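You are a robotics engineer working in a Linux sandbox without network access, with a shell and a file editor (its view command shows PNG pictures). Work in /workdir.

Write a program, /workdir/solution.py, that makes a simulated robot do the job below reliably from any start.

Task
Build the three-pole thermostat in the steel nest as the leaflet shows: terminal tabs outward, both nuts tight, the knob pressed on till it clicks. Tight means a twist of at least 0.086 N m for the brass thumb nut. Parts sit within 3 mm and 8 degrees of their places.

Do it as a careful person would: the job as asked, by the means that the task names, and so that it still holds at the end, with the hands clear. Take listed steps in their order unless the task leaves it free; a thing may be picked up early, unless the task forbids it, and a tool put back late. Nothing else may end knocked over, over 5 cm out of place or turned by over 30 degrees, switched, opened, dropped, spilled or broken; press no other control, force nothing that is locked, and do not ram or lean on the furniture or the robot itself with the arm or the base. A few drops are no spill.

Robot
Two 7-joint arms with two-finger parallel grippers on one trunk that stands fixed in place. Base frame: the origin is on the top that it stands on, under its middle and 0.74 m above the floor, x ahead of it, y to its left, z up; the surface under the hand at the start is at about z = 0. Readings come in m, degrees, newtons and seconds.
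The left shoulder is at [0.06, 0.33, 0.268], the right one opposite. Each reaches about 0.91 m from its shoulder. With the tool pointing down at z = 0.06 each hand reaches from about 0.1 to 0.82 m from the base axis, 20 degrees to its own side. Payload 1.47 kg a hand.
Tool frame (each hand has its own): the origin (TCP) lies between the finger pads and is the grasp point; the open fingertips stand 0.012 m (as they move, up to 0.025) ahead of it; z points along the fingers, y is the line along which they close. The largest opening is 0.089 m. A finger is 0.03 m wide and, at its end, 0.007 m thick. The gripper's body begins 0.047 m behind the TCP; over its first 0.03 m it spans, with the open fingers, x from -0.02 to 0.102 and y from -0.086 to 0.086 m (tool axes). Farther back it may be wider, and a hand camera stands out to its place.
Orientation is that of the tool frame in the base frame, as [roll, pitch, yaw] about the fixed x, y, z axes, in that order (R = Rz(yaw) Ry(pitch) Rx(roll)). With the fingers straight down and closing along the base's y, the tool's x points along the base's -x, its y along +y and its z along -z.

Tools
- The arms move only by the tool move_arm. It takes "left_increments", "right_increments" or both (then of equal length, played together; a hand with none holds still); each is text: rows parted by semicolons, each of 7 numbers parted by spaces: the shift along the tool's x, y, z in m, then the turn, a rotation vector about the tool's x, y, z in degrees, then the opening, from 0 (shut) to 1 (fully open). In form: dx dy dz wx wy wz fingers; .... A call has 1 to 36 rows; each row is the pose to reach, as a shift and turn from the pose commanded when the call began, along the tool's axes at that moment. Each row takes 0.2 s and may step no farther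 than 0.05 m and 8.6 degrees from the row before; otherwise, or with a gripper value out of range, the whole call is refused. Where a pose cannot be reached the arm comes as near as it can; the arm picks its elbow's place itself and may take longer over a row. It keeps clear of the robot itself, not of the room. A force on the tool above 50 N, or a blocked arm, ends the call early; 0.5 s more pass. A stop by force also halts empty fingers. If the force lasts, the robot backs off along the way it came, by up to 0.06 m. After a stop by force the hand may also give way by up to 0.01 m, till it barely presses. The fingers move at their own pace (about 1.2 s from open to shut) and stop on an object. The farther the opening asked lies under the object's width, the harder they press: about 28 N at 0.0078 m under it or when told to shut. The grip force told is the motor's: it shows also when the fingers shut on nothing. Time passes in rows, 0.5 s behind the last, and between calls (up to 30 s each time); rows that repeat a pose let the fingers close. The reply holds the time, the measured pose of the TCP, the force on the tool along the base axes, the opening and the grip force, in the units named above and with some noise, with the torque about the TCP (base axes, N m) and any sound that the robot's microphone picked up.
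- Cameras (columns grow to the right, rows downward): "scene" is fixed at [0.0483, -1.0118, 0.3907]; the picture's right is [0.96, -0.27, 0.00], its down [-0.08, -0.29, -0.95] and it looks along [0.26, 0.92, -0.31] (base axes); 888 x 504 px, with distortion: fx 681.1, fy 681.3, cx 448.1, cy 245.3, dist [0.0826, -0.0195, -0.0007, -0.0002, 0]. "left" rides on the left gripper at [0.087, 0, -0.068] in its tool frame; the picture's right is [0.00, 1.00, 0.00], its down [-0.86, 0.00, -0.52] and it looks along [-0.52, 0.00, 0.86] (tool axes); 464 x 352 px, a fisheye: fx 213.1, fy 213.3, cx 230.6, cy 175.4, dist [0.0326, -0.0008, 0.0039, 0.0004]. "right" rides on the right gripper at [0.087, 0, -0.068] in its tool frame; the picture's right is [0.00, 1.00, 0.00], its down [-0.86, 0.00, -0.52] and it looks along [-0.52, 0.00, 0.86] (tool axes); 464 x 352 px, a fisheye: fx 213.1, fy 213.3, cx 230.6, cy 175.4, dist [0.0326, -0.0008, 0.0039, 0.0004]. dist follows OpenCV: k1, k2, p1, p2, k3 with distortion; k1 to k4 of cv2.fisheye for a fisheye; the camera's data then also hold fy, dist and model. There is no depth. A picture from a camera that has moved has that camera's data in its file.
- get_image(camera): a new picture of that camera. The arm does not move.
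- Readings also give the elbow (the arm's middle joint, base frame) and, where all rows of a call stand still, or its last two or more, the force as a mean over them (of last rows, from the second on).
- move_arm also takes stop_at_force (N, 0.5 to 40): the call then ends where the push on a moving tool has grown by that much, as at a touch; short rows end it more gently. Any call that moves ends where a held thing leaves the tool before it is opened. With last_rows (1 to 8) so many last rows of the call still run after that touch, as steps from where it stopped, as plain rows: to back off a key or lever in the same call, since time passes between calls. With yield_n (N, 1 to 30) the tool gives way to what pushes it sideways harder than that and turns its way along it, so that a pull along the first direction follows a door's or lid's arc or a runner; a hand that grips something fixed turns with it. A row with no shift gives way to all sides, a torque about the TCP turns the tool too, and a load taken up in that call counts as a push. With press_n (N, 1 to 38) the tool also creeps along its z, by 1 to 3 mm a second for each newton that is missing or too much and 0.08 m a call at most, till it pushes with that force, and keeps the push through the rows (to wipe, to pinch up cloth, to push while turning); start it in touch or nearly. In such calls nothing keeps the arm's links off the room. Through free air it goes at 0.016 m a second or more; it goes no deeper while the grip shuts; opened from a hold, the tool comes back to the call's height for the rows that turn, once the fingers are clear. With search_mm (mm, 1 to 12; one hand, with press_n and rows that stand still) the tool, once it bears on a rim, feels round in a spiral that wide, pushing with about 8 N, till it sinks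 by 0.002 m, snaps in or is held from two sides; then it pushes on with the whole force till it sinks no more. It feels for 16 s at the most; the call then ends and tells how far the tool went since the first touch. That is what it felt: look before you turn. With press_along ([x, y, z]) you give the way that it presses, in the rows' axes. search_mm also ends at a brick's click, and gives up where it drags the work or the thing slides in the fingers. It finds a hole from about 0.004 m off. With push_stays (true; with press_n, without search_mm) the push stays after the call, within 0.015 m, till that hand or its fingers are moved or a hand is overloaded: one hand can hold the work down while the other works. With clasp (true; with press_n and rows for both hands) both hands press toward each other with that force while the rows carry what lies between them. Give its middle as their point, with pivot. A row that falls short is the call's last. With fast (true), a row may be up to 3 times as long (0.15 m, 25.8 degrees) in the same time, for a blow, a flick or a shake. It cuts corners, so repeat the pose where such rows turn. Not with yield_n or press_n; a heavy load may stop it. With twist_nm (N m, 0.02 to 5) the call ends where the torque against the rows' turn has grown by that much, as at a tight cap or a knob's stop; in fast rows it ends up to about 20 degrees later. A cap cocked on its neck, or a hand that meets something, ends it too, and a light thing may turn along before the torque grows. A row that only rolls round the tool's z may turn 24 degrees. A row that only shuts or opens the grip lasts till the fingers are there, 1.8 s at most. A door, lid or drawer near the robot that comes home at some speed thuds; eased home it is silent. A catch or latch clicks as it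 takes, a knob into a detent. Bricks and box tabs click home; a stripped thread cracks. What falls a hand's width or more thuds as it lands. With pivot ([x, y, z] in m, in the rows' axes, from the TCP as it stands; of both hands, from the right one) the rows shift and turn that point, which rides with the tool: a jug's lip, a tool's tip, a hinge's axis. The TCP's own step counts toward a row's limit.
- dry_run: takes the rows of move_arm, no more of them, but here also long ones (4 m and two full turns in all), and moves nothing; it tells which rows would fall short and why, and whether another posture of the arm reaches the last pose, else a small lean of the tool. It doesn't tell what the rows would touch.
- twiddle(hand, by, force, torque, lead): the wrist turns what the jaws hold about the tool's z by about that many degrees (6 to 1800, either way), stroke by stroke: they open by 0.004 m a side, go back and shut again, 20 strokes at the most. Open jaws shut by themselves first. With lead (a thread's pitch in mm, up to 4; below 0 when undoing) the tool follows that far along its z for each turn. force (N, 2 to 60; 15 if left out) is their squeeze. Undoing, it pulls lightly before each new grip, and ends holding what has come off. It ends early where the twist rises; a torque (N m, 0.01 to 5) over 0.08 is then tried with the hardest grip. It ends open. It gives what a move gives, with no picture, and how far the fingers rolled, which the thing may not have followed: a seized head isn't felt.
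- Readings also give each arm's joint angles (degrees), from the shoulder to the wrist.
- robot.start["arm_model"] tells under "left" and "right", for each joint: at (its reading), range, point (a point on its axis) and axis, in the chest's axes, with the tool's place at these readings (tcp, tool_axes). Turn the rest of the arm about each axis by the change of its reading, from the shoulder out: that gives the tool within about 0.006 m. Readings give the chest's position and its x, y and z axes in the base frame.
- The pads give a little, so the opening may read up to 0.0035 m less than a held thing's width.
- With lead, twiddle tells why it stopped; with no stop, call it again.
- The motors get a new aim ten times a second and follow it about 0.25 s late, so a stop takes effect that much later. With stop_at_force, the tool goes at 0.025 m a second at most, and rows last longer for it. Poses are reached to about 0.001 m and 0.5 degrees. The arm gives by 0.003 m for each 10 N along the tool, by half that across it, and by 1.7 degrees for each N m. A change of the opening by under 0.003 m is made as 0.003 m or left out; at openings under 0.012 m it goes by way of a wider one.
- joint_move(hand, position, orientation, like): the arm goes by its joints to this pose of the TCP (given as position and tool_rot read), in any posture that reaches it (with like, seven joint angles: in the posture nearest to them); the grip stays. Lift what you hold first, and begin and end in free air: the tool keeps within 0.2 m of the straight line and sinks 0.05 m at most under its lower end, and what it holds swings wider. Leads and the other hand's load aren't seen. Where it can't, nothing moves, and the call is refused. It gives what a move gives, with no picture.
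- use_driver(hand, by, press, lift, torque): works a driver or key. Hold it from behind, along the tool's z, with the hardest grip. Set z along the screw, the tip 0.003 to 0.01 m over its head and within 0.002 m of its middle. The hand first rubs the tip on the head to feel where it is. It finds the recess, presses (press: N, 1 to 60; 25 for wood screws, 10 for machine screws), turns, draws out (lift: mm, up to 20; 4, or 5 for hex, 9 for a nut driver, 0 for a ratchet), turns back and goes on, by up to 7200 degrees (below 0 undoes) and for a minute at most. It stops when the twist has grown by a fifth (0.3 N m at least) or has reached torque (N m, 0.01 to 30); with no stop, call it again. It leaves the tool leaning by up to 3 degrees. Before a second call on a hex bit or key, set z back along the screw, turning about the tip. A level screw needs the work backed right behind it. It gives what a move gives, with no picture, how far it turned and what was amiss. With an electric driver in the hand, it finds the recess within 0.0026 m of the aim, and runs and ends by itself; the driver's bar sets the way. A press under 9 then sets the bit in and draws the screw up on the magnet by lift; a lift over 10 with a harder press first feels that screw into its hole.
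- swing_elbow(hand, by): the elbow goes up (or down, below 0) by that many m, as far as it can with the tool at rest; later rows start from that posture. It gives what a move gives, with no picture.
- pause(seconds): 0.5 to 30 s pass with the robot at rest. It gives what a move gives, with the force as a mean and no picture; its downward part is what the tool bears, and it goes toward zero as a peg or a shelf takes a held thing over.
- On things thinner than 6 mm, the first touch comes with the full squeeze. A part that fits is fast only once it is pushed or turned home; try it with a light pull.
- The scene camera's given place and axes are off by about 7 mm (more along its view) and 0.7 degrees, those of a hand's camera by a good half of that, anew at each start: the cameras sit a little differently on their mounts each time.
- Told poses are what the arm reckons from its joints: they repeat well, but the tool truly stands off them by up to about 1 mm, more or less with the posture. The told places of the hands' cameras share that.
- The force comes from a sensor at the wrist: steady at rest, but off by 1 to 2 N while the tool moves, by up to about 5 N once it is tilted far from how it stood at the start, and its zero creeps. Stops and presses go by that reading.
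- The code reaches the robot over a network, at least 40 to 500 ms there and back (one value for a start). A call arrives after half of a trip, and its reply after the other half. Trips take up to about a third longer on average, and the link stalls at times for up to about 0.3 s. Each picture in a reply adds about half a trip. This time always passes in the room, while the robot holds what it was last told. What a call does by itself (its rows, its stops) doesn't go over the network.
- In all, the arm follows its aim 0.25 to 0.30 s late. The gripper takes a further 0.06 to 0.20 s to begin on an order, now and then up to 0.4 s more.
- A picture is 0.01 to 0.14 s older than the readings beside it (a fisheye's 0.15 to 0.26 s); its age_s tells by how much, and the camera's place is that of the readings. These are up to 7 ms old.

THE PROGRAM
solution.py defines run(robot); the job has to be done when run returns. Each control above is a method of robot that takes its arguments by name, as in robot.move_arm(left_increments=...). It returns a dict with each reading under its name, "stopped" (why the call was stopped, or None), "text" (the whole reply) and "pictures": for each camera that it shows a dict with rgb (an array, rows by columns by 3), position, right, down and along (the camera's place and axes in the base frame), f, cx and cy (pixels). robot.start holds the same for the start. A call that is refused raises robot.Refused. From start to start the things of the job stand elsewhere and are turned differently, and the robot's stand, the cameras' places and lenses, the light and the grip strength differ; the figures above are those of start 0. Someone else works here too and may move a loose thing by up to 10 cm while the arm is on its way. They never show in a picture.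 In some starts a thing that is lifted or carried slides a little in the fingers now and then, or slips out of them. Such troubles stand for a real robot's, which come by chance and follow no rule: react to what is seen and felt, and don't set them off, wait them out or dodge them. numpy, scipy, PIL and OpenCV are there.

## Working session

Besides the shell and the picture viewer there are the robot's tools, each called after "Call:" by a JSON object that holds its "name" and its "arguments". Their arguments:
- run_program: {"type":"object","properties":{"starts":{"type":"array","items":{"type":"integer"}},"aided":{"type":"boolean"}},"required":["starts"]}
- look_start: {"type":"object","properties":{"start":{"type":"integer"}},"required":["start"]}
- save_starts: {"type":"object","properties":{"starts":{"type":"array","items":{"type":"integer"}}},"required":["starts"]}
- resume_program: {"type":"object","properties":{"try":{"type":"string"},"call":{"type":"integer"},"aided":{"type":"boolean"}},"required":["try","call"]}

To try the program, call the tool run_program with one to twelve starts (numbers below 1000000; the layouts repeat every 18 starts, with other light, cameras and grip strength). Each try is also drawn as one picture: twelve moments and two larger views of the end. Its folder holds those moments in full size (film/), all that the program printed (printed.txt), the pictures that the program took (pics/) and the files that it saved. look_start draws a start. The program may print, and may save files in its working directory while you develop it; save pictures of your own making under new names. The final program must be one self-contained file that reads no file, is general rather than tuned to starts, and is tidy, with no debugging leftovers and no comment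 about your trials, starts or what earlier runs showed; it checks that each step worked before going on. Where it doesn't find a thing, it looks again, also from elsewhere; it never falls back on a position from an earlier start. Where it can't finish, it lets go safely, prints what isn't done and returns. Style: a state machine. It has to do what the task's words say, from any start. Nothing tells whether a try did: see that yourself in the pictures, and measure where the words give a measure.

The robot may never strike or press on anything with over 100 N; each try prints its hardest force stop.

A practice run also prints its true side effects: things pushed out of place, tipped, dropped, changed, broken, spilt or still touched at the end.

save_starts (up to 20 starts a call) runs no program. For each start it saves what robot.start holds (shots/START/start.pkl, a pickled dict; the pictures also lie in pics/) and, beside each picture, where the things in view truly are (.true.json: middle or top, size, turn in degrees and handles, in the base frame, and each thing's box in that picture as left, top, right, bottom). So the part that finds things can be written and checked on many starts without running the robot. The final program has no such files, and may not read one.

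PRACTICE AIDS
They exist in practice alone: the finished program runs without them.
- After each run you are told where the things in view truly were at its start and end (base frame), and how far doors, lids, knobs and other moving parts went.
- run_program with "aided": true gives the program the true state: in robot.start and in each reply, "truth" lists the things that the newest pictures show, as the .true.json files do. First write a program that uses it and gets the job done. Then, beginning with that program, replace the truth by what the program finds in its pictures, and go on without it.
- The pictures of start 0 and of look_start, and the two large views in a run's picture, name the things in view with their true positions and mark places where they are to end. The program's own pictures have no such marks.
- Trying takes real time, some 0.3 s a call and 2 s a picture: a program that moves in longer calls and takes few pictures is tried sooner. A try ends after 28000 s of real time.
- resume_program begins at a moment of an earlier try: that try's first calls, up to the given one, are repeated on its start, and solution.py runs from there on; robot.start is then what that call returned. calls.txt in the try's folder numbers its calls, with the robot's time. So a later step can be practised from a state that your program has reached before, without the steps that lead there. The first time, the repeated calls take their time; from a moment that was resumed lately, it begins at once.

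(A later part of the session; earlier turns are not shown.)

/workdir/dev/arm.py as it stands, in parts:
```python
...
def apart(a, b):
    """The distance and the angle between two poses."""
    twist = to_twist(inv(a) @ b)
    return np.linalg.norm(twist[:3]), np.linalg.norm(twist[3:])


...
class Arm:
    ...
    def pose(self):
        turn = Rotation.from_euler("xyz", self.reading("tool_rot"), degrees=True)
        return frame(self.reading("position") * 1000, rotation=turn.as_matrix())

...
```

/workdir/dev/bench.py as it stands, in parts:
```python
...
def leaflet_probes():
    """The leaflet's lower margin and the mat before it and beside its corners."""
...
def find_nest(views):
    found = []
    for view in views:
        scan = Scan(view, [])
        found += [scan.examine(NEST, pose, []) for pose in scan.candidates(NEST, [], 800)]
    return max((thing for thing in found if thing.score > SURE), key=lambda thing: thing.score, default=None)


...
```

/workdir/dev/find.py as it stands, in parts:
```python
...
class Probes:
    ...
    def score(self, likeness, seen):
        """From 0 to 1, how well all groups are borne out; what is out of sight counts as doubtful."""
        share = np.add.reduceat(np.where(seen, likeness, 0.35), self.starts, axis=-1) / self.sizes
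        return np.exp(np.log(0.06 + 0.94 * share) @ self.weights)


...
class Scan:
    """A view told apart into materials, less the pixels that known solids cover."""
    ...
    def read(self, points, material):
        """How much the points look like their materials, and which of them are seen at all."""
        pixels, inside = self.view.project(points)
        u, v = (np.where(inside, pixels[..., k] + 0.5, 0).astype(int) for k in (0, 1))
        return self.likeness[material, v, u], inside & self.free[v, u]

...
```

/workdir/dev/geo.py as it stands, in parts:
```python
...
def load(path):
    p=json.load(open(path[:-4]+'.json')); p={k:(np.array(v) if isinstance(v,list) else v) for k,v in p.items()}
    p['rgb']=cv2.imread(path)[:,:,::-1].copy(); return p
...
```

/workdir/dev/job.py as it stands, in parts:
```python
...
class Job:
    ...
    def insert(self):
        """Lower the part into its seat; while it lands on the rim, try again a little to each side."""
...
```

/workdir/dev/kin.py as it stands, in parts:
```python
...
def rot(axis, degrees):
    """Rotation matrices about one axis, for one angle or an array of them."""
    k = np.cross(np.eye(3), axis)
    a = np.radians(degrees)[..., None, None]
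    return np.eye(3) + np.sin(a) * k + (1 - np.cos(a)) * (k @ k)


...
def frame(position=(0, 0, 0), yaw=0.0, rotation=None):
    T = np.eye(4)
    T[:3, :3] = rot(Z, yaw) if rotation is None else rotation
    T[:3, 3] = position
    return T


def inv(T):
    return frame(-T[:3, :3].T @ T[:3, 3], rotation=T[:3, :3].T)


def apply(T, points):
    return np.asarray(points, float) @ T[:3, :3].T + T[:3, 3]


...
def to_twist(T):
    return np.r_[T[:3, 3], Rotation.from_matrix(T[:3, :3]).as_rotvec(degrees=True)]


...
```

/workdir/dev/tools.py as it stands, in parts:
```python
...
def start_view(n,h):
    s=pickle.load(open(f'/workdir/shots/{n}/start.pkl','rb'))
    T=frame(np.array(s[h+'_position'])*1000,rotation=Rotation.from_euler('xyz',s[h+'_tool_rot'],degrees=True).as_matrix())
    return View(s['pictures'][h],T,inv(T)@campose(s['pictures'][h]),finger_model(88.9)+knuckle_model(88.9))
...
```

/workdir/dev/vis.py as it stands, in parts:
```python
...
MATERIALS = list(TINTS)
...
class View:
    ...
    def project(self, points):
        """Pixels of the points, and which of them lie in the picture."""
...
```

```bash
cd /workdir/dev; cat find.py; cat tools.py
```

```text
from parts import *
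from dataclasses import dataclass
from functools import cached_property
from scipy import ndimage

FLOOR = -1
SURE, AWAY_FROM_HOME = 0.62, 0.85


class Probes:
    """Groups of points, each with the material that a picture should show there and a weight."""

    def __init__(self, groups):
        points, materials, weights = zip(*groups)
        self.groups, self.points = groups, np.concatenate(points)
        self.sizes = np.array([len(p) for p in points])
        self.starts = np.cumsum(self.sizes) - self.sizes
        self.material = np.repeat(materials, self.sizes)
        self.weights = np.array(weights) / sum(weights)

    def fewer(self, stride):
        return Probes([(points[::stride], material, weight) for points, material, weight in self.groups])

    def score(self, likeness, seen):
        """From 0 to 1, how well all groups are borne out; what is out of sight counts as doubtful."""
        share = np.add.reduceat(np.where(seen, likeness, 0.35), self.starts, axis=-1) / self.sizes
        return np.exp(np.log(0.06 + 0.94 * share) @ self.weights)


def square_grid(centre, size, cell):
    """A level grid that reaches so many cells to each side of the centre."""
    ticks = np.arange(-size, size + 1) * cell
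    return centre + np.stack([*np.meshgrid(ticks, ticks), np.zeros((len(ticks),) * 2)], -1)


def thinned(points, count):
    return points[np.random.default_rng(0).permutation(len(points))[:count]]


def probes_from_above(solids):
    """Probes on the faces that the solids turn upward, the largest first, and on the floor all round them."""
    radius = np.linalg.norm(surface(solids, 5)[:, :2], axis=1).max() + 10
    ticks, cell = np.linspace(-radius, radius, 120, retstep=True)
    grid = np.stack([*np.meshgrid(ticks, ticks), np.full((120, 120), 10.0)], -1)
    eye = np.array([0, 0, 4000.0])
    rays = unit(grid - eye).reshape(-1, 3)
    depth, _, number = cast(solids, eye, rays)
    points, number = (eye + depth[:, None] * rays).reshape(grid.shape), number.reshape(120, 120)
    faces = []
    for i, solid in enumerate(solids):
        inset = ndimage.distance_transform_edt(number == i) * cell
        area = np.sum(number == i) * cell ** 2
        if solid.material != UNKNOWN and area > 35:
            face = points[inset > min(2.0, 0.45 * inset.max())]
            faces.append((thinned(face, int(np.clip(0.8 * area ** 0.5, 4, 30))), solid.material, area ** 0.4))
    away, (rows, columns) = ndimage.distance_transform_edt(number < 0, return_indices=True)
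    points[..., 2] = points[rows, columns, 2]
    halo = points[(away * cell > 4.5) & (away * cell < 8.5)]
    sectors = np.array_split(halo[np.argsort(np.arctan2(halo[:, 1], halo[:, 0]))], 6)
    weight = sum(face[2] for face in faces) / 7
    return Probes(sorted(faces, key=lambda face: -face[2]) + [(thinned(s, 8), FLOOR, weight) for s in sectors])


class Kind:
    """One sort of thing. It looks the same when turned by 'period' degrees (0: by any angle)."""

    def __init__(self, name, solids, period, count=1, home="mat", rests=()):
        self.name, self.solids, self.period, self.count = name, solids, period, count
        self.rests = [rot(X, tilt) @ rot(Z, turn) for tilt, turn in ((0, 0), *rests, (180, 0))]
        self.home = MATERIALS.index(home)
        self.cloud = surface(solids, 4.0)
        self.radius = np.linalg.norm(self.cloud[:, :2], axis=1).max()
        self.height = self.cloud[:, 2].max()
        self.middle = Z * self.height / 2
        self.reach = np.linalg.norm(self.cloud - self.middle, axis=1).max()

    def resting(self, place, rotation):
        """The pose with this rotation in which it touches the floor, with its middle over the place."""
        offset = rotation @ self.middle * (1, 1, 0) + Z * np.min(self.cloud @ rotation[2])
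        return frame(place - offset, rotation=rotation)

    def settled(self, rotations):
        """The tilt at which the thing comes to rest when it is let go in each of the rotations."""
        centre = np.average([s.pose[:3, 3] for s in self.solids], axis=0, weights=[np.prod(s.half) for s in self.solids])
        levers, ups = self.cloud - centre, np.array(rotations)[:, 2, :3]
        for _ in range(80):
            foot = levers[np.argmin(ups @ levers.T, axis=1)]
            ups = unit(ups + 0.04 * unit(foot - dot(foot, ups)[:, None] * ups))
        return np.degrees(np.arccos(ups[:, 2]))

    @cached_property
    def probes(self):
        return probes_from_above(self.solids)


@dataclass(eq=False)
class Thing:
    """A thing at its place; 'score' tells how surely it was seen there and 'pixel' how finely.
    A fallen thing does not stand upright on the mat or in a tray."""
    kind: Kind
    pose: np.ndarray
    score: float = 1.0
    pixel: float = 9.0
    fallen: bool = False

    @property
    def place(self):
        return self.pose[:3, 3]

    @property
    def middle(self):
        return apply(self.pose, self.kind.middle)

    @property
    def solids(self):
        return placed(self.kind.solids, self.pose)

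    @property
    def cloud(self):
        return apply(self.pose, self.kind.cloud)


def solids_of(things):
    return [solid for thing in things for solid in thing.solids]


def floor_under(places, trays):
    """The height and material of what bears a thing at each place."""
    height, material = np.zeros(places.shape[:-1]), np.full(places.shape[:-1], MAT)
    for tray in trays:
        bottom = tray.kind.solids[0]
        inside = np.all(abs(apply(inv(tray.pose), places)[..., :2]) < bottom.half[:2], axis=-1)
        height[inside], material[inside] = TRAY_FLOOR, bottom.material
    return height, material


class Scan:
    """A view told apart into materials, less the pixels that known solids cover."""

    def __init__(self, view, known):
        self.view, self.rays = view, view.rays(2)
        self.free = np.ones(view.rgb.shape[:2], bool)
        self.cover(view.hand + known)
        colours = view.rgb[::2, ::2][(self.rays[..., 2] < -0.6) & self.free[::2, ::2]]
        green = colours[colours[:, 1] > 1.08 * colours[:, [0, 2]].max(1)]
        mat = np.median(green, axis=0) if len(green) > 200 else PALETTE[MAT] - 6
        tint = np.log((cv2.GaussianBlur(view.rgb, (0, 0), 0.6) + 6) / (mat + 6)).astype(np.float32) @ TO_TINT.T
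        misfit = np.stack([np.sum(((tint - m) / s) ** 2, -1) for m, s in zip(TINT_MEAN, TINT_SPREAD)])
        misfit[UNKNOWN] = 14
        likeness = np.exp(-0.25 * (misfit - misfit.min(0)))
        self.likeness = np.array([(layer + cv2.dilate(layer, np.ones((3, 3)))) / 2 for layer in likeness])

    def cover(self, solids):
        hit = cast(solids, self.view.eye, self.rays.reshape(-1, 3))[2].reshape(self.rays.shape[:2]) >= 0
        self.free &= cv2.resize(hit.astype(np.uint8), self.free.shape[::-1], interpolation=cv2.INTER_NEAREST) == 0

    def read(self, points, material):
        """How much the points look like their materials, and which of them are seen at all."""
        pixels, inside = self.view.project(points)
        u, v = (np.where(inside, pixels[..., k] + 0.5, 0).astype(int) for k in (0, 1))
        return self.likeness[material, v, u], inside & self.free[v, u]

    def shows(self, points, reach):
        """Which of the points lie in plain view, steeply below the camera and within the reach."""
        offsets = points - self.view.eye
        distance = np.linalg.norm(offsets, axis=-1)
        return self.read(points, MAT)[1] & (distance < reach) & (offsets[..., 2] < -0.55 * distance)

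    def scores(self, probes, places, yaw, floors):
        """How well the probes are borne out at each of the places."""
        points, halo = places[:, None] + probes.points @ rot(Z, yaw).T, probes.material == FLOOR
        likeness, seen = self.read(points, np.where(halo, floors[:, None], probes.material))
        points[..., 2] = places[:, 2:]
        low, low_seen = self.read(points[:, halo], floors[:, None])
        likeness[:, halo] = np.maximum(likeness[:, halo] * seen[:, halo], low * low_seen)
        seen[:, halo] &= low_seen
        return probes.score(likeness, seen)

    def colour(self, thing, trays):
        """How well the colours bear out a thing; one away from where its kind is kept counts less."""
        floors = floor_under(thing.place[None], trays)[1]
        score = self.scores(thing.kind.probes, thing.place[None], yaw_of(thing.pose), floors)[0]
        return score * (1 if floors[0] == thing.kind.home else AWAY_FROM_HOME)

    def candidates(self, kind, trays, reach):
        """Poses where the colours suit the kind, the likeliest first."""
        (face, material, _), eye = kind.probes.groups[0], self.view.eye
        step = np.clip(kind.radius / 10, 1.8, 6)
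        grid = square_grid(eye, int(min(reach, 1.5 * eye[2]) / step), step)
        grid[..., 2], floors = floor_under(grid, trays)
        likeness, seen = self.read(grid + Z * face[0, 2], material)
        size = 2 * int(np.linalg.norm(face[:, :2], axis=1).min() / step) + 1
        chosen = cv2.dilate((seen & (likeness > 0.5)).astype(np.uint8), np.ones((size, size))) > 0
        chosen[chosen] = self.shows(grid[chosen] + Z * face[0, 2], reach)
        places, floors = grid[chosen], floors[chosen]
        yaws = np.arange(0, max(kind.period, 1), 10 if kind.radius > 30 else 15, dtype=float)
        for probes, stride, most in ((kind.probes.fewer(3), 2, 120 * kind.count), (kind.probes, 1, None)):
            if not len(places):
                return []
            scores = np.array([self.scores(probes, places, yaw, floors) for yaw in yaws[::stride]])
            order = np.argsort(-scores.max(0))[:most]
            places, floors, scores = places[order], floors[order], scores[:, order]
        best, found = scores.max(0) * np.where(floors == kind.home, 1, AWAY_FROM_HOME), []
        while best.max() > 0.45 and len(found) < kind.count + 3:
            i = np.argmax(best)
            found.append(frame(places[i], yaws[np.argmax(scores[:, i])]))
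            best[np.linalg.norm(places - places[i], axis=1) < 0.8 * kind.radius + 6] = 0
        return found

    def bare(self, points, supports):
        """How much the points look like the mat or the support behind them, and which of them are seen at all."""
        behind = cast(solids_of(supports), self.view.eye, unit(points - self.view.eye).reshape(-1, 3))[1]
        return self.read(points, behind.reshape(points.shape[:-1]))

    def patches(self, kind, supports, reach):
        """Places that show something of the kind's size and material, however it may lie."""
        eye, bulk = self.view.eye, kind.solids[0]
        grid = square_grid(eye * (1, 1, 0) + 8 * Z, int(min(reach / 1.5, eye[2])), 1.5)
        shown = self.shows(grid, reach) & (self.bare(grid, supports)[0] < 0.4)
        labels, count = ndimage.label(ndimage.binary_opening(shown, np.ones((4, 4))))
        blobs = [grid[labels == i] for i in range(1, count + 1)]
        face = np.prod(np.sort(2 * bulk.half)[1:]) / 1.5 ** 2
        rays = unit(np.reshape([blob.mean(0) - eye for blob in blobs if 0.3 < len(blob) / face < 5
                                and self.read(blob, bulk.material)[0].mean() > 0.35], (-1, 3)))
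        return eye + rays * (cast(solids_of(supports), eye, rays)[0] + 8 / rays[:, 2])[:, None] - 6 * Z

    def overlaps(self, kind, poses, centre, cell, play, supports):
        """How much of the picture each pose explains, for each shift of up to 'play' cells along y and x."""
        eye, size = self.view.eye, int(1.5 * kind.reach / cell)
        grid, rays, result = square_grid(centre, size + play, cell), unit(square_grid(centre, size, cell) - eye), []
        floor, seen = self.bare(grid, supports)
        gains = {s.material: (self.read(grid, s.material)[0] - floor) * seen for s in kind.solids}
        for pose in poses:
            solids = placed(kind.solids, pose)
            depth, material, number = (a.reshape(rays.shape[:2]) for a in cast(solids, eye, rays.reshape(-1, 3)))
            upward = np.zeros(number.shape, bool)
            for i, solid in enumerate(solids):
                upward[number == i] = normals_of(solid, eye + (depth[..., None] * rays)[number == i])[:, 2] > 0.5
            layers = [(gain, upward & (material == key)) for key, gain in gains.items()]
            layers.append(((0.6 - 0.9 * floor) * seen, (number >= 0) & ~upward))
            result.append(sum(cv2.matchTemplate(gain.astype(np.float32), mask.astype(np.float32), cv2.TM_CCORR)
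                              for gain, mask in layers))
        return np.array(result) * cell ** 2

    def examine(self, kind, pose, trays):
        """The thing of this kind that best fits the picture near the pose, scored by its colours and outline."""
        pixel = np.linalg.norm(pose[:3, 3] - self.view.eye) / self.view.focal[0]
        wide = np.clip(kind.radius / 8 / pixel, 3, 10)
        if kind.radius < 30:
            pose = matched([self], kind, [pose @ frame(yaw=yaw) for yaw in range(0, kind.period or 1, 10)], 8, trays)[0]
        found = fit([self.view], kind.solids, pose, (3, 3, 0.01, 0.01, 0.01, 6 if kind.period else 0.01),
                    solids_of(trays), reaches=(round(wide), round(0.6 * wide + 1), 3, 2))
        thing = Thing(kind, found.pose, pixel=pixel)
        thing.score = self.colour(thing, trays) ** 0.65 * found.quality ** 0.35
        thing.info = round(self.colour(thing, trays), 2), round(found.quality, 2), int(found.count)  #dev
        return thing

    def things(self, kinds, trays, reach, guesses=()):
        """The things of these kinds that the view shows; the surest claims its pixels first."""
        found, accepted = [self.examine(thing.kind, thing.pose, trays) for thing in guesses], []
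        for kind in kinds:
            found += [self.examine(kind, pose, trays) for pose in self.candidates(kind, trays, reach)]
        self.rejected = found  #dev
        colours = [self.colour(thing, trays) for thing in found]
        for thing, colour in sorted(zip(found, colours), key=lambda pair: -pair[0].score * pair[0].kind.radius ** 0.08):
            if thing.score > SURE and self.colour(thing, trays) > 0.8 * colour:
                accepted.append(thing)
                self.cover(thing.solids[1:] if thing.kind.name.endswith("tray") else thing.solids)
        return accepted


def matched(scans, kind, poses, reach, supports, rises=(0,)):
    """The poses, each shifted as suits it best; the one that explains most of the pictures comes first."""
    centre, view = apply(poses[0], kind.middle), scans[0].view
    cell = max(0.6 * np.linalg.norm(centre - view.eye) / view.focal[0], kind.radius / 30)
    play, totals = int(reach / cell) + 1, 0
    for scan in scans:
        overlaps, ray = scan.overlaps(kind, poses, centre, cell, play, supports), centre - scan.view.eye
        steps = np.round(np.outer(rises, ray[1::-1]) / ray[2] / cell).astype(int)
        totals = totals + np.stack([np.roll(overlaps, step, axis=(1, 2)) for step in steps], 1)
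    options = []
    for pose, total in zip(poses, totals):
        level, row, column = np.unravel_index(np.argmax(total), total.shape)
        options.append((total.max(), frame(((column - play) * cell, (row - play) * cell, rises[level])) @ pose))
    return [pose for _, pose in sorted(options, key=lambda option: -option[0])]


def find_anyhow(scans, kinds, spot, supports, others):
    """The thing near the spot that best fits all the scans, in whatever way it lies."""
    views, options = [scan.view for scan in scans], []

    def best_after(kind, seeds):
        for seed in seeds:
            about = frame(apply(seed, kind.middle))
            found = fit(views, kind.solids, seed, (2, 2, 2, 8, 8, 8), others, about, (5, 4, 3, 3, 2, 2))
            area = sum(scan.overlaps(kind, [found.pose], about[:3, 3], kind.reach / 30, 0, supports).item() for scan in scans)
            options.append((Thing(kind, found.pose, found.quality), max(area, 1), found.count + 1))
        things, areas, counts = zip(*options)
        merits = [thing.score / 2 - 0.06 * (tilt_of(thing.pose) > 120) for thing in things]
        return things[np.argmax(np.divide(areas, max(areas)) + np.divide(counts, 2 * max(counts)) + merits)]

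    for kind in kinds:
        for rest in kind.rests:
            yaws = range(0, 360 if abs(rest[2, 2]) < 0.99 else kind.period or 1, 15)
            poses = [kind.resting(spot, rot(Z, yaw) @ rest) for yaw in yaws]
            best = best_after(kind, matched(scans, kind, poses, 12 + kind.radius / 2, supports, (-8, -4, 0, 4, 9))[:2])
    turns = [rot(X, flip) @ rot(Z, turn) for flip in (0, 180) for turn in range(0, best.kind.period or 1, 90)]
    middle = best.kind.middle
    return best_after(best.kind, [best.pose @ frame(middle - turn @ middle, rotation=turn) for turn in turns])
from kinds import *
import pickle, json, glob, time
np.set_printoptions(precision=2,suppress=True,linewidth=190)
KINDS={k.name:k for k in TRAYS+PARTS}
OFF=dict(terminal=(0,5,0),capsule=(0,-2.5,0))
def poses(things):
    out=[]
    for t in things:
        k=t['name'].split()[-1]
        if k in KINDS: out.append((k,frame((t['centre'][0]*1000,t['centre'][1]*1000,t['foot_top_z'][0]*1000),t['yaw'])@frame(OFF.get(k,(0,0,0)))))
    return out
def layout(n):
    seen={}
    for c in ('scene','left','right'):
        for t in json.load(open(f'/workdir/shots/{n%18}/pics/000_{c}.true.json'))['things']: seen[(t['name'],tuple(t['centre']))]=t
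    return poses(seen.values())
def campose(p):
    u,_,vt=np.linalg.svd(np.array([p["right"],p["down"],p["along"]],float).T)
    return frame(np.array(p["position"],float)*1000,rotation=u@vt)
def start_view(n,h):
    s=pickle.load(open(f'/workdir/shots/{n}/start.pkl','rb'))
    T=frame(np.array(s[h+'_position'])*1000,rotation=Rotation.from_euler('xyz',s[h+'_tool_rot'],degrees=True).as_matrix())
    return View(s['pictures'][h],T,inv(T)@campose(s['pictures'][h]),finger_model(88.9)+knuckle_model(88.9))
def restore(path):
    d=pickle.load(open(path,'rb')); v=View.__new__(View); v.__dict__.update(d)
    v.rgb=(cv2.imdecode(v.rgb,1) if v.rgb.ndim<3 else v.rgb).astype(np.float32)
    v.hand=[Solid(*s) for s in d.get('hand',d.get('fingers'))]
    K=dict(KINDS,nest=NEST)
    for k in ('load','assembly','loose'):
        if k in d: setattr(v,k,[Thing(K[n],*r) for n,*r in d[k]])
    for k in ('furniture','other'):
        if k in d: setattr(v,k,[Solid(*s) for s in d[k]])
    return v
def overlay(v,solids,others=(),n=480):
    E=visible_edges(v,solids,others); s,wt=measure(v,E,2)
    px,_=v.project(surface(solids,5))
    lo=px.min(0)-10; hi=px.max(0)+10; zoom=n/max(hi-lo); lo=(lo+hi)/2-n/zoom/2; px,_=v.project(E.point)
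    im=cv2.warpAffine(v.rgb,np.array([[1/zoom,0,lo[0]],[0,1/zoom,lo[1]]]),(n,n),flags=cv2.INTER_CUBIC|cv2.WARP_INVERSE_MAP)
    im=(255*(im.clip(0,255)/255)**0.7).astype(np.uint8)
    for i,a in enumerate((px-lo)*zoom if len(s) else []):
        cv2.circle(im,(int(a[0]*16),int(a[1]*16)),16,(0,255,255) if abs(s[i])<1 and wt[i]>0.1 else (255,0,0),-1,cv2.LINE_AA,4)
    return np.ascontiguousarray(im[::-1,::-1,::-1])
def grid(ims,w):
    ims=list(ims)
    while len(ims)%w: ims.append(np.zeros_like(ims[0]))
    return np.vstack([np.hstack(ims[i:i+w]) for i in range(0,len(ims),w)])
```

```bash
cd /workdir/dev; cat parts.py | sed -n 1,125p | cut -c1-190; python - <<'E'
import pickle,numpy as np
from tools import *
F=pickle.load(open('furn.pkl','rb'))
for k in range(18):
    N,L=F[k]; print(k,to_twist(N)[[0,1,5]].round(),to_twist(inv(N)@L)[[0,1,5]].round())
E
```

```text
from vis import *
from itertools import product

SIDES = (1, -1)
NEST_TOP, BODY_TOP, POCKET_FLOOR, PILLAR_TOP, STUD_TOP = 12.0, 15.0, 8.0, 62.0, 72.0
PITCH, PILLAR_X, TRAY_FLOOR = 19.0, 35.0, 4.0


def hole(diameter, z, x=0.0):
    return disc("hole", diameter, (z, z + 0.02), x)


def nest_model():
    solids = [box("steel", span(128), span(89.1), (10, 12), 0.9), box("unknown", span(127.9), span(89), (0, 11))]
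    for x, y in product(SIDES, SIDES):
        solids += [box("black", (27.5 * x, 47.5 * x), (27.4 * y, 33.5 * y), (12, 19.1), 1.45),
                   box("black", (41.4 * x, 47.5 * x), (13.5 * y, 33.5 * y), (12, 19.1), 1.45),
                   disc("black", 7, (12, 13), 57 * x, 37 * y)]
    return solids


def tray_model(material, length, width):
    x, y = length / 2, width / 2
    return [box(material, span(length - 2), span(width - 2), (0, TRAY_FLOOR)),
            *(box(material, span(length), (s * y, s * (y - 8)), (0, 14), 1.9) for s in SIDES),
            *(box(material, (s * x, s * (x - 8)), span(width), (0, 14), 1.9) for s in SIDES)]


def body_model():
    solids = [box("ceramic", span(82), span(54), (14.9, 15)), box("unknown", span(81.9), span(53.9), (0, 14.9))]
    for x in (-PITCH, 0, PITCH):
        solids += [box("hole", span(10.6, x), span(10.6, PITCH * y), (15, 15.02)) for y in SIDES]
        solids += [box("hole", span(12.6, x), span(14.6), (15, 15.02))]
    for x in (-PILLAR_X, PILLAR_X):
        solids += [disc("steel", 8.5, (15, 60.8), x), disc("steel", 5, (60.8, STUD_TOP), x, fillet=0.8)]
    return solids


def terminal_model():
    return [box("brass", span(9.4), span(9.4), (0, 17.8), 1.2), box("brass", span(6.1), (-14.9, -4), (7.8, 8.6)),
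            disc("silver", 4.4, (17.5, 18.2))]


def bridge_model():
    return [box("brown", span(12), span(14), (0, 30.8), 1.3), box("copper", span(7.9), span(45.8), (19.5, 20.5)),
            *(disc("silver", 4.6, (20.5, 21), y=PITCH * y) for y in SIDES)]


def yoke_model():
    return [box("steel", span(86), span(24), (0, 8.8), 0.3), hole(17, 8.8), *(hole(9.8, 8.8, 35 * x) for x in SIDES)]


def capsule_model():
    return [disc("steel", 32.1, (4, 13.3), fillet=0.5), disc("brass", 8, (13.3, 16.3), fillet=0.5),
            disc("unknown", 15, (0, 4)), ring("copper", 93.8, 2.6, (0, 0, 7.2)),
            rod("copper", 4.6, (-25.3, 50.6, 8), (25, 50.6, 8), 0.5), rod("copper", 1.8, (0.7, 16, 6), (3, 45, 6))]


def bracket_model():
    return [box("steel", span(86), span(39.6), (6, 8), 0.3), disc("brass", 12.8, (8, 14)),
            disc("brass", 6.1, (14, 31.5), fillet=0.5), *(hole(5.9, 8, 35 * x) for x in SIDES),
            *(box("unknown", span(85.8), (18 * y, 19.7 * y), (0, 6)) for y in SIDES)]


def nut_model():
    return [disc("brass", 15.3, (0, 9.8), fillet=0.3), hole(5.7, 9.8)]


def knob_model():
    return [disc("black", 40.3, (0, 2.5), fillet=0.3), disc("black", 28.2, (2.5, 18.3), fillet=1.4),
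            disc("steel", 20.1, (17.5, 19))]


def fingertip(opening):
    """How far the fingertips stand ahead of the TCP."""
    return np.sqrt(55 ** 2 - (opening / 2 - 9) ** 2) - 30.04


def finger_model(opening):
    end, solids = fingertip(opening) - 2.0, []
    for s in SIDES:
        y = opening / 2
        solids += [box("finger", span(28.2), (s * y, s * (y + 3)), (end - 37, end + 0.76), 0.2),
                   box("finger", span(33), (s * (y + 1.54), s * (y + 7.14)), (end - 38, end), 0.5),
                   box("finger", span(17.6), (s * (y + 4), s * (y + 14)), (end - 40, end - 9.6), 0.5)]
    return solids


def knuckle_model(opening):
    inner, end = opening / 2 - (5 if opening > 60 else 0), fingertip(opening) - 33
    return [box("unknown", (-40, 38), span(150), (-150, -47)),
            *(box("unknown", span(34), (s * inner, s * (opening / 2 + 45)), (-60, end)) for s in SIDES)]


def hand_volume(opening):
    """The room that the gripper and its camera take up, in the tool's frame."""
    end, y, reach = fingertip(opening) - 1, opening / 2, max(opening / 2 + 42, 58)
    layers = ((16.5, 7.2, 0), (8.8, 14, 8.6), (12, 24, 22), (17.5, reach - y, 33))
    fingers = [box("finger", span(2 * x), (s * y, s * (y + thick)), (-48, end - back))
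               for x, thick, back in layers for s in SIDES]
    return fingers + [box("finger", span(40), span(2 * reach), (-77, -47)), box("finger", (20, 104), span(36), (-125, -47)),
                      box("finger", span(80), span(124), (-150, -77)), disc("finger", 96, (-250, -150))]


def mast_model():
    """The camera mast between the arms."""
    return [disc("unknown", 96, (0, 50)), box("unknown", (-110, 58), span(64), (60, 115)),
            rod("unknown", 46, (0, 0, 100), (-130, 0, 800))]


def column_model(x, y, z):
    """The column under a shoulder."""
    return [disc("unknown", 130, (0, 12), x, y), disc("unknown", 108, (12, 170), x, y),
            disc("unknown", 160, (170, z + 60), x, y)]


def leaflet_model():
    """The leaning leaflet and its foot; the origin is the middle of its lower edge."""
    sheet = placed([box("paper", span(420), (0, 300), (-4, 0))], frame(rotation=rot(X, 55.0)))
    return sheet + [box("unknown", span(420), (3, 190), (0, 4)), box("unknown", span(200), (150, 175), (0, 230))]


def board_model():
    """The board behind the leaflet, in the nest's frame."""
    return [box("unknown", span(1400), (430, 445), (0, 440))]
0 [ 330. -151.  -90.] [  6. 220.   2.]
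1 [332. -45. -90.] [ -0. 220.  -5.]
2 [376. -97. -90.] [-30. 220.  -3.]
3 [394. -29. 180.] [-72. 245.   0.]
4 [ 381. -199.  -90.] [ 18. 215.   0.]
5 [497.  21.  -1.] [120. 175.   0.]
6 [ 379. -148.  -90.] [-18. 225.   0.]
7 [331. -95. -90.] [-90. 220.  -5.]
8 [ 330. -105.  -90.] [ 48. 220.  -3.]
9 [378.  -2. -90.] [126. 235.   3.]
10 [328.   3. -90.] [114. 235.   5.]
11 [329. -59. -90.] [-42. 195.  -3.]
12 [326. -52. -90.] [-84. 245.   0.]
13 [382.  47. -90.] [ 18. 195.   0.]
14 [276. -45. -90.] [ 30. 210.  -5.]
15 [ 385. -151.  -90.] [-60. 205.   2.]
16 [383. -48. -90.] [  0. 205.  -2.]
17 [379. -57. -90.] [ 54. 240.  -5.]
```

```bash
cd /workdir/dev; cat > /tmp/t2.py <<'E'
import sys; sys.path.insert(0,'/workdir/dev')
from tools import *
import os
from bench import *
from multiprocessing import Pool
FURN=pickle.load(open('/workdir/dev/furn.pkl','rb'))
def one(n):
    views=[start_view(n,h) for h in('left','right')]; N,L=FURN[n%18]
    nest=find_nest(views)
    good=0 if apart(nest.pose,N)[1]<90 else 180
    probes=leaflet_probes(); places=np.array(list(product(np.arange(-180,181,6),np.arange(140,301,5),[0])),float)
    out={}
    for i,v in enumerate(views):
        scan=Scan(v,[])
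        for half in (0,180):
            best=(0,None)
            turned=nest.pose@frame(yaw=half)
            for yaw in (-5,-2.5,0,2.5,5):
                pts=apply(turned,places[:,None]+probes.points@rot(Z,yaw).T)
                s=probes.score(*scan.read(pts,probes.material))
                if s.max()>best[0]: best=s.max(),to_twist(inv(L)@turned@frame(places[np.argmax(s)],yaw))[[0,1,5]].round()
            out[i,half==good]=best
    return n,out
if __name__=='__main__':
    ns=sorted((int(a) for a in os.listdir('/workdir/shots')),key=lambda n:(n%18,n))
    with Pool(2) as p: R=p.map(one,ns)
    pickle.dump(R,open('/tmp/t2.pkl','wb'))
    for k in range(18):
        print(k,' | '.join('%.2f %.2f (%.2f)'%(o[0,True][0],o[1,True][0],max(o[0,False][0],o[1,False][0])) for n,o in R if n%18==k)[:170])
E
OMP_NUM_THREADS=1 python /tmp/t2.py
```

```text
0 0.96 0.97 (0.46) | 0.93 0.93 (0.54) | 0.86 0.63 (0.44) | 0.93 0.98 (0.55) | 0.91 0.70 (0.40)
1 0.75 0.76 (0.55) | 0.77 0.79 (0.57) | 0.91 0.92 (0.53) | 0.62 0.71 (0.48) | 0.88 0.91 (0.55)
2 0.91 0.90 (0.54) | 0.93 0.92 (0.55) | 0.80 0.81 (0.54) | 0.97 0.97 (0.54) | 0.96 0.99 (0.53)
3 0.73 0.88 (0.40) | 0.75 0.77 (0.42) | 0.89 0.77 (0.42) | 0.82 0.81 (0.40) | 0.67 0.82 (0.40) | 0.99 0.98 (0.50) | 0.95 0.96 (0.41) | 0.77 0.91 (0.40) | 0.64 0.90 (0.40)
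4 0.91 0.84 (0.55) | 0.97 0.99 (0.47) | 0.86 0.94 (0.54) | 0.86 0.90 (0.54) | 0.87 0.91 (0.54)
5 0.81 0.70 (0.44) | 0.64 0.57 (0.43) | 0.87 0.71 (0.38) | 0.85 0.79 (0.40) | 0.82 0.83 (0.41) | 0.73 0.76 (0.40) | 0.55 0.65 (0.44) | 0.90 0.94 (0.44) | 0.83 0.83 (0.42) |
6 0.92 0.88 (0.51) | 0.90 0.93 (0.53) | 0.90 0.79 (0.53) | 0.96 0.95 (0.54) | 0.89 0.88 (0.54) | 0.93 0.95 (0.40)
7 0.97 0.96 (0.39) | 0.83 0.83 (0.55) | 0.93 0.83 (0.56) | 0.97 0.84 (0.56) | 0.94 0.93 (0.53)
8 0.96 0.96 (0.45) | 0.97 0.99 (0.45) | 0.90 0.93 (0.52) | 0.89 0.86 (0.57) | 0.73 0.87 (0.41)
9 0.71 0.82 (0.50) | 0.88 0.95 (0.55) | 0.91 0.94 (0.55) | 0.74 0.84 (0.54) | 0.88 0.91 (0.53) | 0.68 0.96 (0.45)
10 0.94 0.96 (0.54) | 0.94 0.94 (0.55) | 0.92 0.94 (0.46) | 0.91 0.90 (0.47) | 0.86 0.92 (0.46)
11 0.95 0.96 (0.40) | 0.93 0.94 (0.51) | 0.90 0.87 (0.53) | 0.86 0.83 (0.45) | 0.75 0.78 (0.46)
12 0.99 0.96 (0.54) | 0.91 0.77 (0.54) | 0.96 0.95 (0.54) | 0.97 0.89 (0.54) | 0.96 0.94 (0.53)
13 0.83 0.79 (0.53) | 0.84 0.89 (0.54) | 0.85 0.83 (0.54) | 0.86 0.93 (0.56) | 0.98 1.00 (0.50)
14 0.93 0.95 (0.39) | 0.94 0.97 (0.46) | 0.81 0.81 (0.39) | 0.90 0.85 (0.47) | 0.95 0.97 (0.54)
15 0.97 0.97 (0.54) | 0.94 0.92 (0.55) | 0.94 0.93 (0.53) | 0.87 0.90 (0.54) | 0.93 0.95 (0.39) | 0.95 0.93 (0.55) | 0.94 0.95 (0.54) | 0.97 1.00 (0.55) | 0.93 0.97 (0.54) |
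16 0.96 0.95 (0.59) | 0.86 0.88 (0.60) | 0.95 0.97 (0.60) | 0.93 0.91 (0.55) | 0.84 0.90 (0.57)
17 0.91 0.87 (0.55) | 0.81 0.95 (0.47) | 0.99 0.96 (0.55) | 0.72 0.78 (0.48) | 0.87 0.88 (0.54)
```

```bash
cd /workdir/dev; sed -n 1,60p vis.py | cut -c1-200; cat > /tmp/t3.py <<'E'
import sys; sys.path.insert(0,'/workdir/dev')
from tools import *
from bench import *
FURN=pickle.load(open('/workdir/dev/furn.pkl','rb'))
R=pickle.load(open('/tmp/t2.pkl','rb'))
for n,o in sorted(R,key=lambda r:max(r[1][0,True][0],r[1][1,True][0]))[:10]:
    views=[start_view(n,h) for h in('left','right')]; N,L=FURN[n%18]
    probes=leaflet_probes()
    for i,v in enumerate(views):
        scan=Scan(v,[]); x,y,a=o[i,True][1]
        pts=apply(L@frame((x,y,0),a),probes.points); l,s=scan.read(pts,probes.material)
        px,_=v.project(pts[:24]); px=px.clip(0,350).astype(int)
        print(n,n%18,i,'%.2f'%o[i,True][0],o[i,True][1],np.add.reduceat(l*s,probes.starts)/probes.sizes,np.add.reduceat(s*1.,probes.starts)/probes.sizes, MATERIALS[np.argmax([scan.read(pts[:24],m)[0].mean() for m in range(len(MATERIALS))])])
E
OMP_NUM_THREADS=1 python /tmp/t3.py
```

```text
from kin import *
import cv2
from collections import namedtuple

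# Each material against the bench mat: log lightness, log red/green, log blue/green, then the spread of each.
TINTS = {
    "mat": (-0.05, 0.00, 0.00, 0.35, 0.05, 0.07), "blue": (0.05, -0.15, 0.88, 0.40, 0.15, 0.15),
    "yellow": (0.15, 0.48, -1.10, 0.30, 0.05, 0.35), "steel": (0.90, 0.21, 0.22, 0.30, 0.05, 0.07),
    "ceramic": (0.85, 0.28, 0.12, 0.25, 0.035, 0.04), "silver": (1.00, 0.26, 0.15, 0.30, 0.08, 0.11),
    "brass": (0.35, 0.41, -0.45, 0.45, 0.08, 0.28), "copper": (0.05, 0.68, -0.22, 0.45, 0.16, 0.20),
    "brown": (-0.25, 0.70, -0.25, 0.40, 0.12, 0.35), "black": (-0.80, 0.21, 0.18, 0.45, 0.08, 0.09),
    "finger": (-0.80, 0.21, 0.18, 0.45, 0.08, 0.09), "hole": (-0.60, 0.28, 0.00, 0.60, 0.14, 0.30),
    "paper": (1.05, 0.26, 0.15, 0.30, 0.05, 0.07), "unknown": (0.0, 0.0, 0.0, 9.0, 9.0, 9.0),
}
MATERIALS = list(TINTS)
MAT, UNKNOWN = MATERIALS.index("mat"), MATERIALS.index("unknown")
TINT_MEAN, TINT_SPREAD = np.hsplit(np.array(list(TINTS.values()), np.float32), 2)
TO_TINT = np.array([[1 / 3, 1 / 3, 1 / 3], [1, -1, 0], [0, -1, 1]], np.float32)
PALETTE = np.exp(TINT_MEAN @ np.linalg.inv(TO_TINT).T) * (66, 78, 57)

Solid = namedtuple("Solid", "shape pose half material fillet")


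def box(material, x, y, z, fillet=0.0):
    """A box from its three (low, high) ranges."""
    ranges = np.array([x, y, z], float)
    return Solid("box", frame(ranges.mean(1)), abs(ranges[:, 1] - ranges[:, 0]) / 2, MATERIALS.index(material), fillet)


def rod(material, diameter, start, end, fillet=0.0):
    start, end = np.array(start, float), np.array(end, float)
    turn = Rotation.align_vectors([unit(end - start)], [Z])[0].as_matrix()
    half = np.array([diameter, diameter, np.linalg.norm(end - start)]) / 2
    return Solid("rod", frame((start + end) / 2, rotation=turn), half, MATERIALS.index(material), fillet)


def disc(material, diameter, z, x=0.0, y=0.0, fillet=0.0):
    half = np.array([diameter, diameter, z[1] - z[0]]) / 2
    return Solid("rod", frame((x, y, (z[0] + z[1]) / 2)), half, MATERIALS.index(material), fillet)


def ring(material, diameter, wire, centre):
    half = np.array([diameter + wire, diameter + wire, wire]) / 2
    return Solid("ring", frame(centre), half, MATERIALS.index(material), wire / 2)


def span(width, middle=0.0):
    return middle - width / 2, middle + width / 2


def placed(solids, T):
    return [s._replace(pose=T @ s.pose) for s in solids]


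def surface(solids, spacing):
    """Points all over the solids."""
    clouds = [np.zeros((0, 3))]
    for solid in solids:
        h = solid.half
        ticks = [np.linspace(-1, 1, 2 + int(2 * size / spacing)) for size in h]
149 5 0 0.64 [ 9. 15.  4.] [0.47 0.92 0.24 0.72 0.39 1.  ] [1. 1. 1. 1. 1. 1.] steel
149 5 1 0.57 [-9.  5.  4.] [0.36 0.79 0.   0.   0.42 0.92] [0.88 0.79 0.   0.   1.   1.  ] steel
2075 5 0 0.55 [21.  1.  3.] [0.32 0.98 0.2  1.   0.22 0.61] [1. 1. 1. 1. 1. 1.] silver
2075 5 1 0.65 [3. 5. 3.] [0.54 0.93 0.   0.   0.53 1.  ] [0.92 0.96 0.   0.   1.   1.  ] steel
2053 1 0 0.62 [11. 10.  0.] [0.4  0.93 0.39 1.   0.24 1.  ] [1. 1. 1. 1. 1. 1.] steel
2053 1 1 0.71 [11.  5.  0.] [0.62 0.78 0.55 1.   0.52 1.  ] [1. 1. 1. 1. 1. 1.] steel
2057 5 0 0.73 [28.  8.  3.] [0.55 1.   0.37 0.9  0.55 0.99] [1. 1. 1. 1. 1. 1.] steel
2057 5 1 0.76 [-14.   7.   0.] [0.77 0.9  0.29 0.29 0.54 1.  ] [1.   1.   0.38 0.29 1.   1.  ] steel
1 1 0 0.75 [ 0. -0. -0.] [0.61 0.9  0.44 1.   0.62 1.  ] [1. 1. 1. 1. 1. 1.] steel
1 1 1 0.76 [ 0. -5. -0.] [0.6  0.97 0.59 1.   0.43 1.  ] [1. 1. 1. 1. 1. 1.] steel
2001 3 0 0.75 [ 4. 12. -0.] [0.57 0.95 0.59 1.   0.44 1.  ] [1. 1. 1. 1. 1. 1.] steel
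2001 3 1 0.77 [-2.  7. -0.] [0.62 0.99 0.57 0.96 0.56 0.89] [1. 1. 1. 1. 1. 1.] steel
2051 17 0 0.72 [ 1. -6.  2.] [0.52 1.   0.38 1.   0.6  1.  ] [1. 1. 1. 1. 1. 1.] steel
2051 17 1 0.78 [ 1. -6.  2.] [0.62 0.97 0.53 1.   0.57 1.  ] [1. 1. 1. 1. 1. 1.] steel
2063 11 0 0.75 [-1. -8. -0.] [0.56 1.   0.42 1.   0.68 1.  ] [1. 1. 1. 1. 1. 1.] steel
2063 11 1 0.78 [ 4. -3.  2.] [0.59 1.   0.5  1.   0.63 1.  ] [1. 1. 1. 1. 1. 1.] steel
2017 1 0 0.77 [17.  0. -0.] [0.59 0.99 0.58 1.   0.44 1.  ] [1. 1. 1. 1. 1. 1.] steel
2017 1 1 0.79 [-2.  9. -0.] [0.68 0.81 0.63 1.   0.54 1.  ] [1. 1. 1. 1. 1. 1.] steel
5 5 0 0.81 [24.  0.  3.] [0.7  1.   0.54 0.57 0.67 1.  ] [1. 1. 1. 1. 1. 1.] steel
5 5 1 0.70 [0. 5. 3.] [0.85 0.67 0.   0.   0.8  0.95] [0.96 0.96 0.   0.   1.   1.  ] silver
```

```bash
cd /workdir/dev; sed -i 's/^        scan=Scan(v,\[\])$/        scan=Scan(v,[]); P=MATERIALS.index("paper"); scan.likeness[P]=scan.likeness[[P,MATERIALS.index("steel"),MATERIALS.index("silver")]].max(0)/' /tmp/t2.py; OMP_NUM_THREADS=1 python /tmp/t2.py; python - <<'E'
import pickle,numpy as np
R=pickle.load(open('/tmp/t2.pkl','rb'))
print('min of max',sorted(round(max(o[0,True][0],o[1,True][0]),2) for n,o in R)[:10])
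print('max wrong',sorted(round(max(o[0,False][0],o[1,False][0]),2) for n,o in R)[-10:])
e=np.array([max(o[0,True],o[1,True],key=lambda b:b[0])[1] for n,o in R]); print(abs(e).max(0),e.std(0))
E
```

```text
0 1.00 1.00 (0.47) | 1.00 1.00 (0.54) | 1.00 1.00 (0.44) | 1.00 1.00 (0.55) | 1.00 1.00 (0.40)
1 0.97 0.97 (0.55) | 0.98 0.96 (0.62) | 0.99 0.99 (0.53) | 0.97 0.88 (0.48) | 0.99 0.99 (0.55)
2 1.00 1.00 (0.54) | 1.00 1.00 (0.55) | 1.00 0.97 (0.54) | 1.00 1.00 (0.54) | 1.00 1.00 (0.53)
3 0.79 1.00 (0.50) | 1.00 1.00 (0.59) | 1.00 1.00 (0.50) | 0.99 1.00 (0.56) | 0.76 1.00 (0.51) | 1.00 1.00 (0.52) | 1.00 1.00 (0.53) | 0.79 1.00 (0.51) | 0.71 1.00 (0.48)
4 1.00 1.00 (0.62) | 1.00 1.00 (0.49) | 1.00 1.00 (0.56) | 1.00 1.00 (0.60) | 1.00 1.00 (0.57)
5 0.98 0.72 (0.78) | 1.00 0.76 (0.52) | 1.00 0.79 (0.47) | 1.00 0.83 (0.60) | 1.00 0.87 (0.61) | 1.00 0.85 (0.58) | 0.98 0.79 (0.62) | 1.00 1.00 (0.69) | 0.99 0.99 (0.49) |
6 1.00 1.00 (0.52) | 1.00 1.00 (0.53) | 1.00 1.00 (0.54) | 1.00 1.00 (0.54) | 1.00 1.00 (0.54) | 1.00 1.00 (0.40)
7 1.00 1.00 (0.39) | 1.00 1.00 (0.60) | 1.00 1.00 (0.62) | 1.00 1.00 (0.58) | 1.00 1.00 (0.53)
8 1.00 1.00 (0.45) | 1.00 1.00 (0.45) | 1.00 1.00 (0.53) | 1.00 1.00 (0.62) | 1.00 1.00 (0.41)
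9 1.00 1.00 (0.53) | 1.00 1.00 (0.56) | 1.00 1.00 (0.55) | 0.88 0.99 (0.54) | 1.00 1.00 (0.53) | 0.73 1.00 (0.45)
10 1.00 1.00 (0.54) | 1.00 1.00 (0.55) | 1.00 1.00 (0.46) | 1.00 1.00 (0.47) | 1.00 1.00 (0.46)
11 1.00 1.00 (0.40) | 1.00 1.00 (0.51) | 1.00 1.00 (0.57) | 1.00 1.00 (0.49) | 1.00 1.00 (0.47)
12 1.00 1.00 (0.54) | 1.00 1.00 (0.54) | 1.00 1.00 (0.54) | 1.00 1.00 (0.54) | 1.00 1.00 (0.53)
13 1.00 1.00 (0.53) | 1.00 1.00 (0.54) | 1.00 1.00 (0.54) | 1.00 1.00 (0.56) | 1.00 1.00 (0.50)
14 1.00 1.00 (0.39) | 1.00 1.00 (0.46) | 1.00 0.99 (0.39) | 1.00 1.00 (0.52) | 1.00 1.00 (0.54)
15 1.00 1.00 (0.54) | 1.00 1.00 (0.55) | 1.00 1.00 (0.53) | 1.00 1.00 (0.54) | 0.97 1.00 (0.39) | 1.00 1.00 (0.55) | 1.00 1.00 (0.54) | 1.00 1.00 (0.55) | 1.00 1.00 (0.54) |
16 1.00 1.00 (0.61) | 1.00 1.00 (0.69) | 1.00 1.00 (0.64) | 1.00 1.00 (0.56) | 1.00 0.99 (0.66)
17 1.00 1.00 (0.55) | 1.00 1.00 (0.51) | 1.00 1.00 (0.55) | 1.00 1.00 (0.48) | 1.00 1.00 (0.54)
min of max [np.float64(0.97), np.float64(0.97), np.float64(0.98), np.float64(0.98), np.float64(0.98), np.float64(0.99), np.float64(0.99), np.float64(0.99), np.float64(0.99), np.float64(1.0)]
max wrong [np.float64(0.62), np.float64(0.62), np.float64(0.62), np.float64(0.62), np.float64(0.62), np.float64(0.64), np.float64(0.66), np.float64(0.69), np.float64(0.69), np.float64(0.78)]
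[42. 16.  4.] [9.91802076 5.77137932 1.3308323 ]
```

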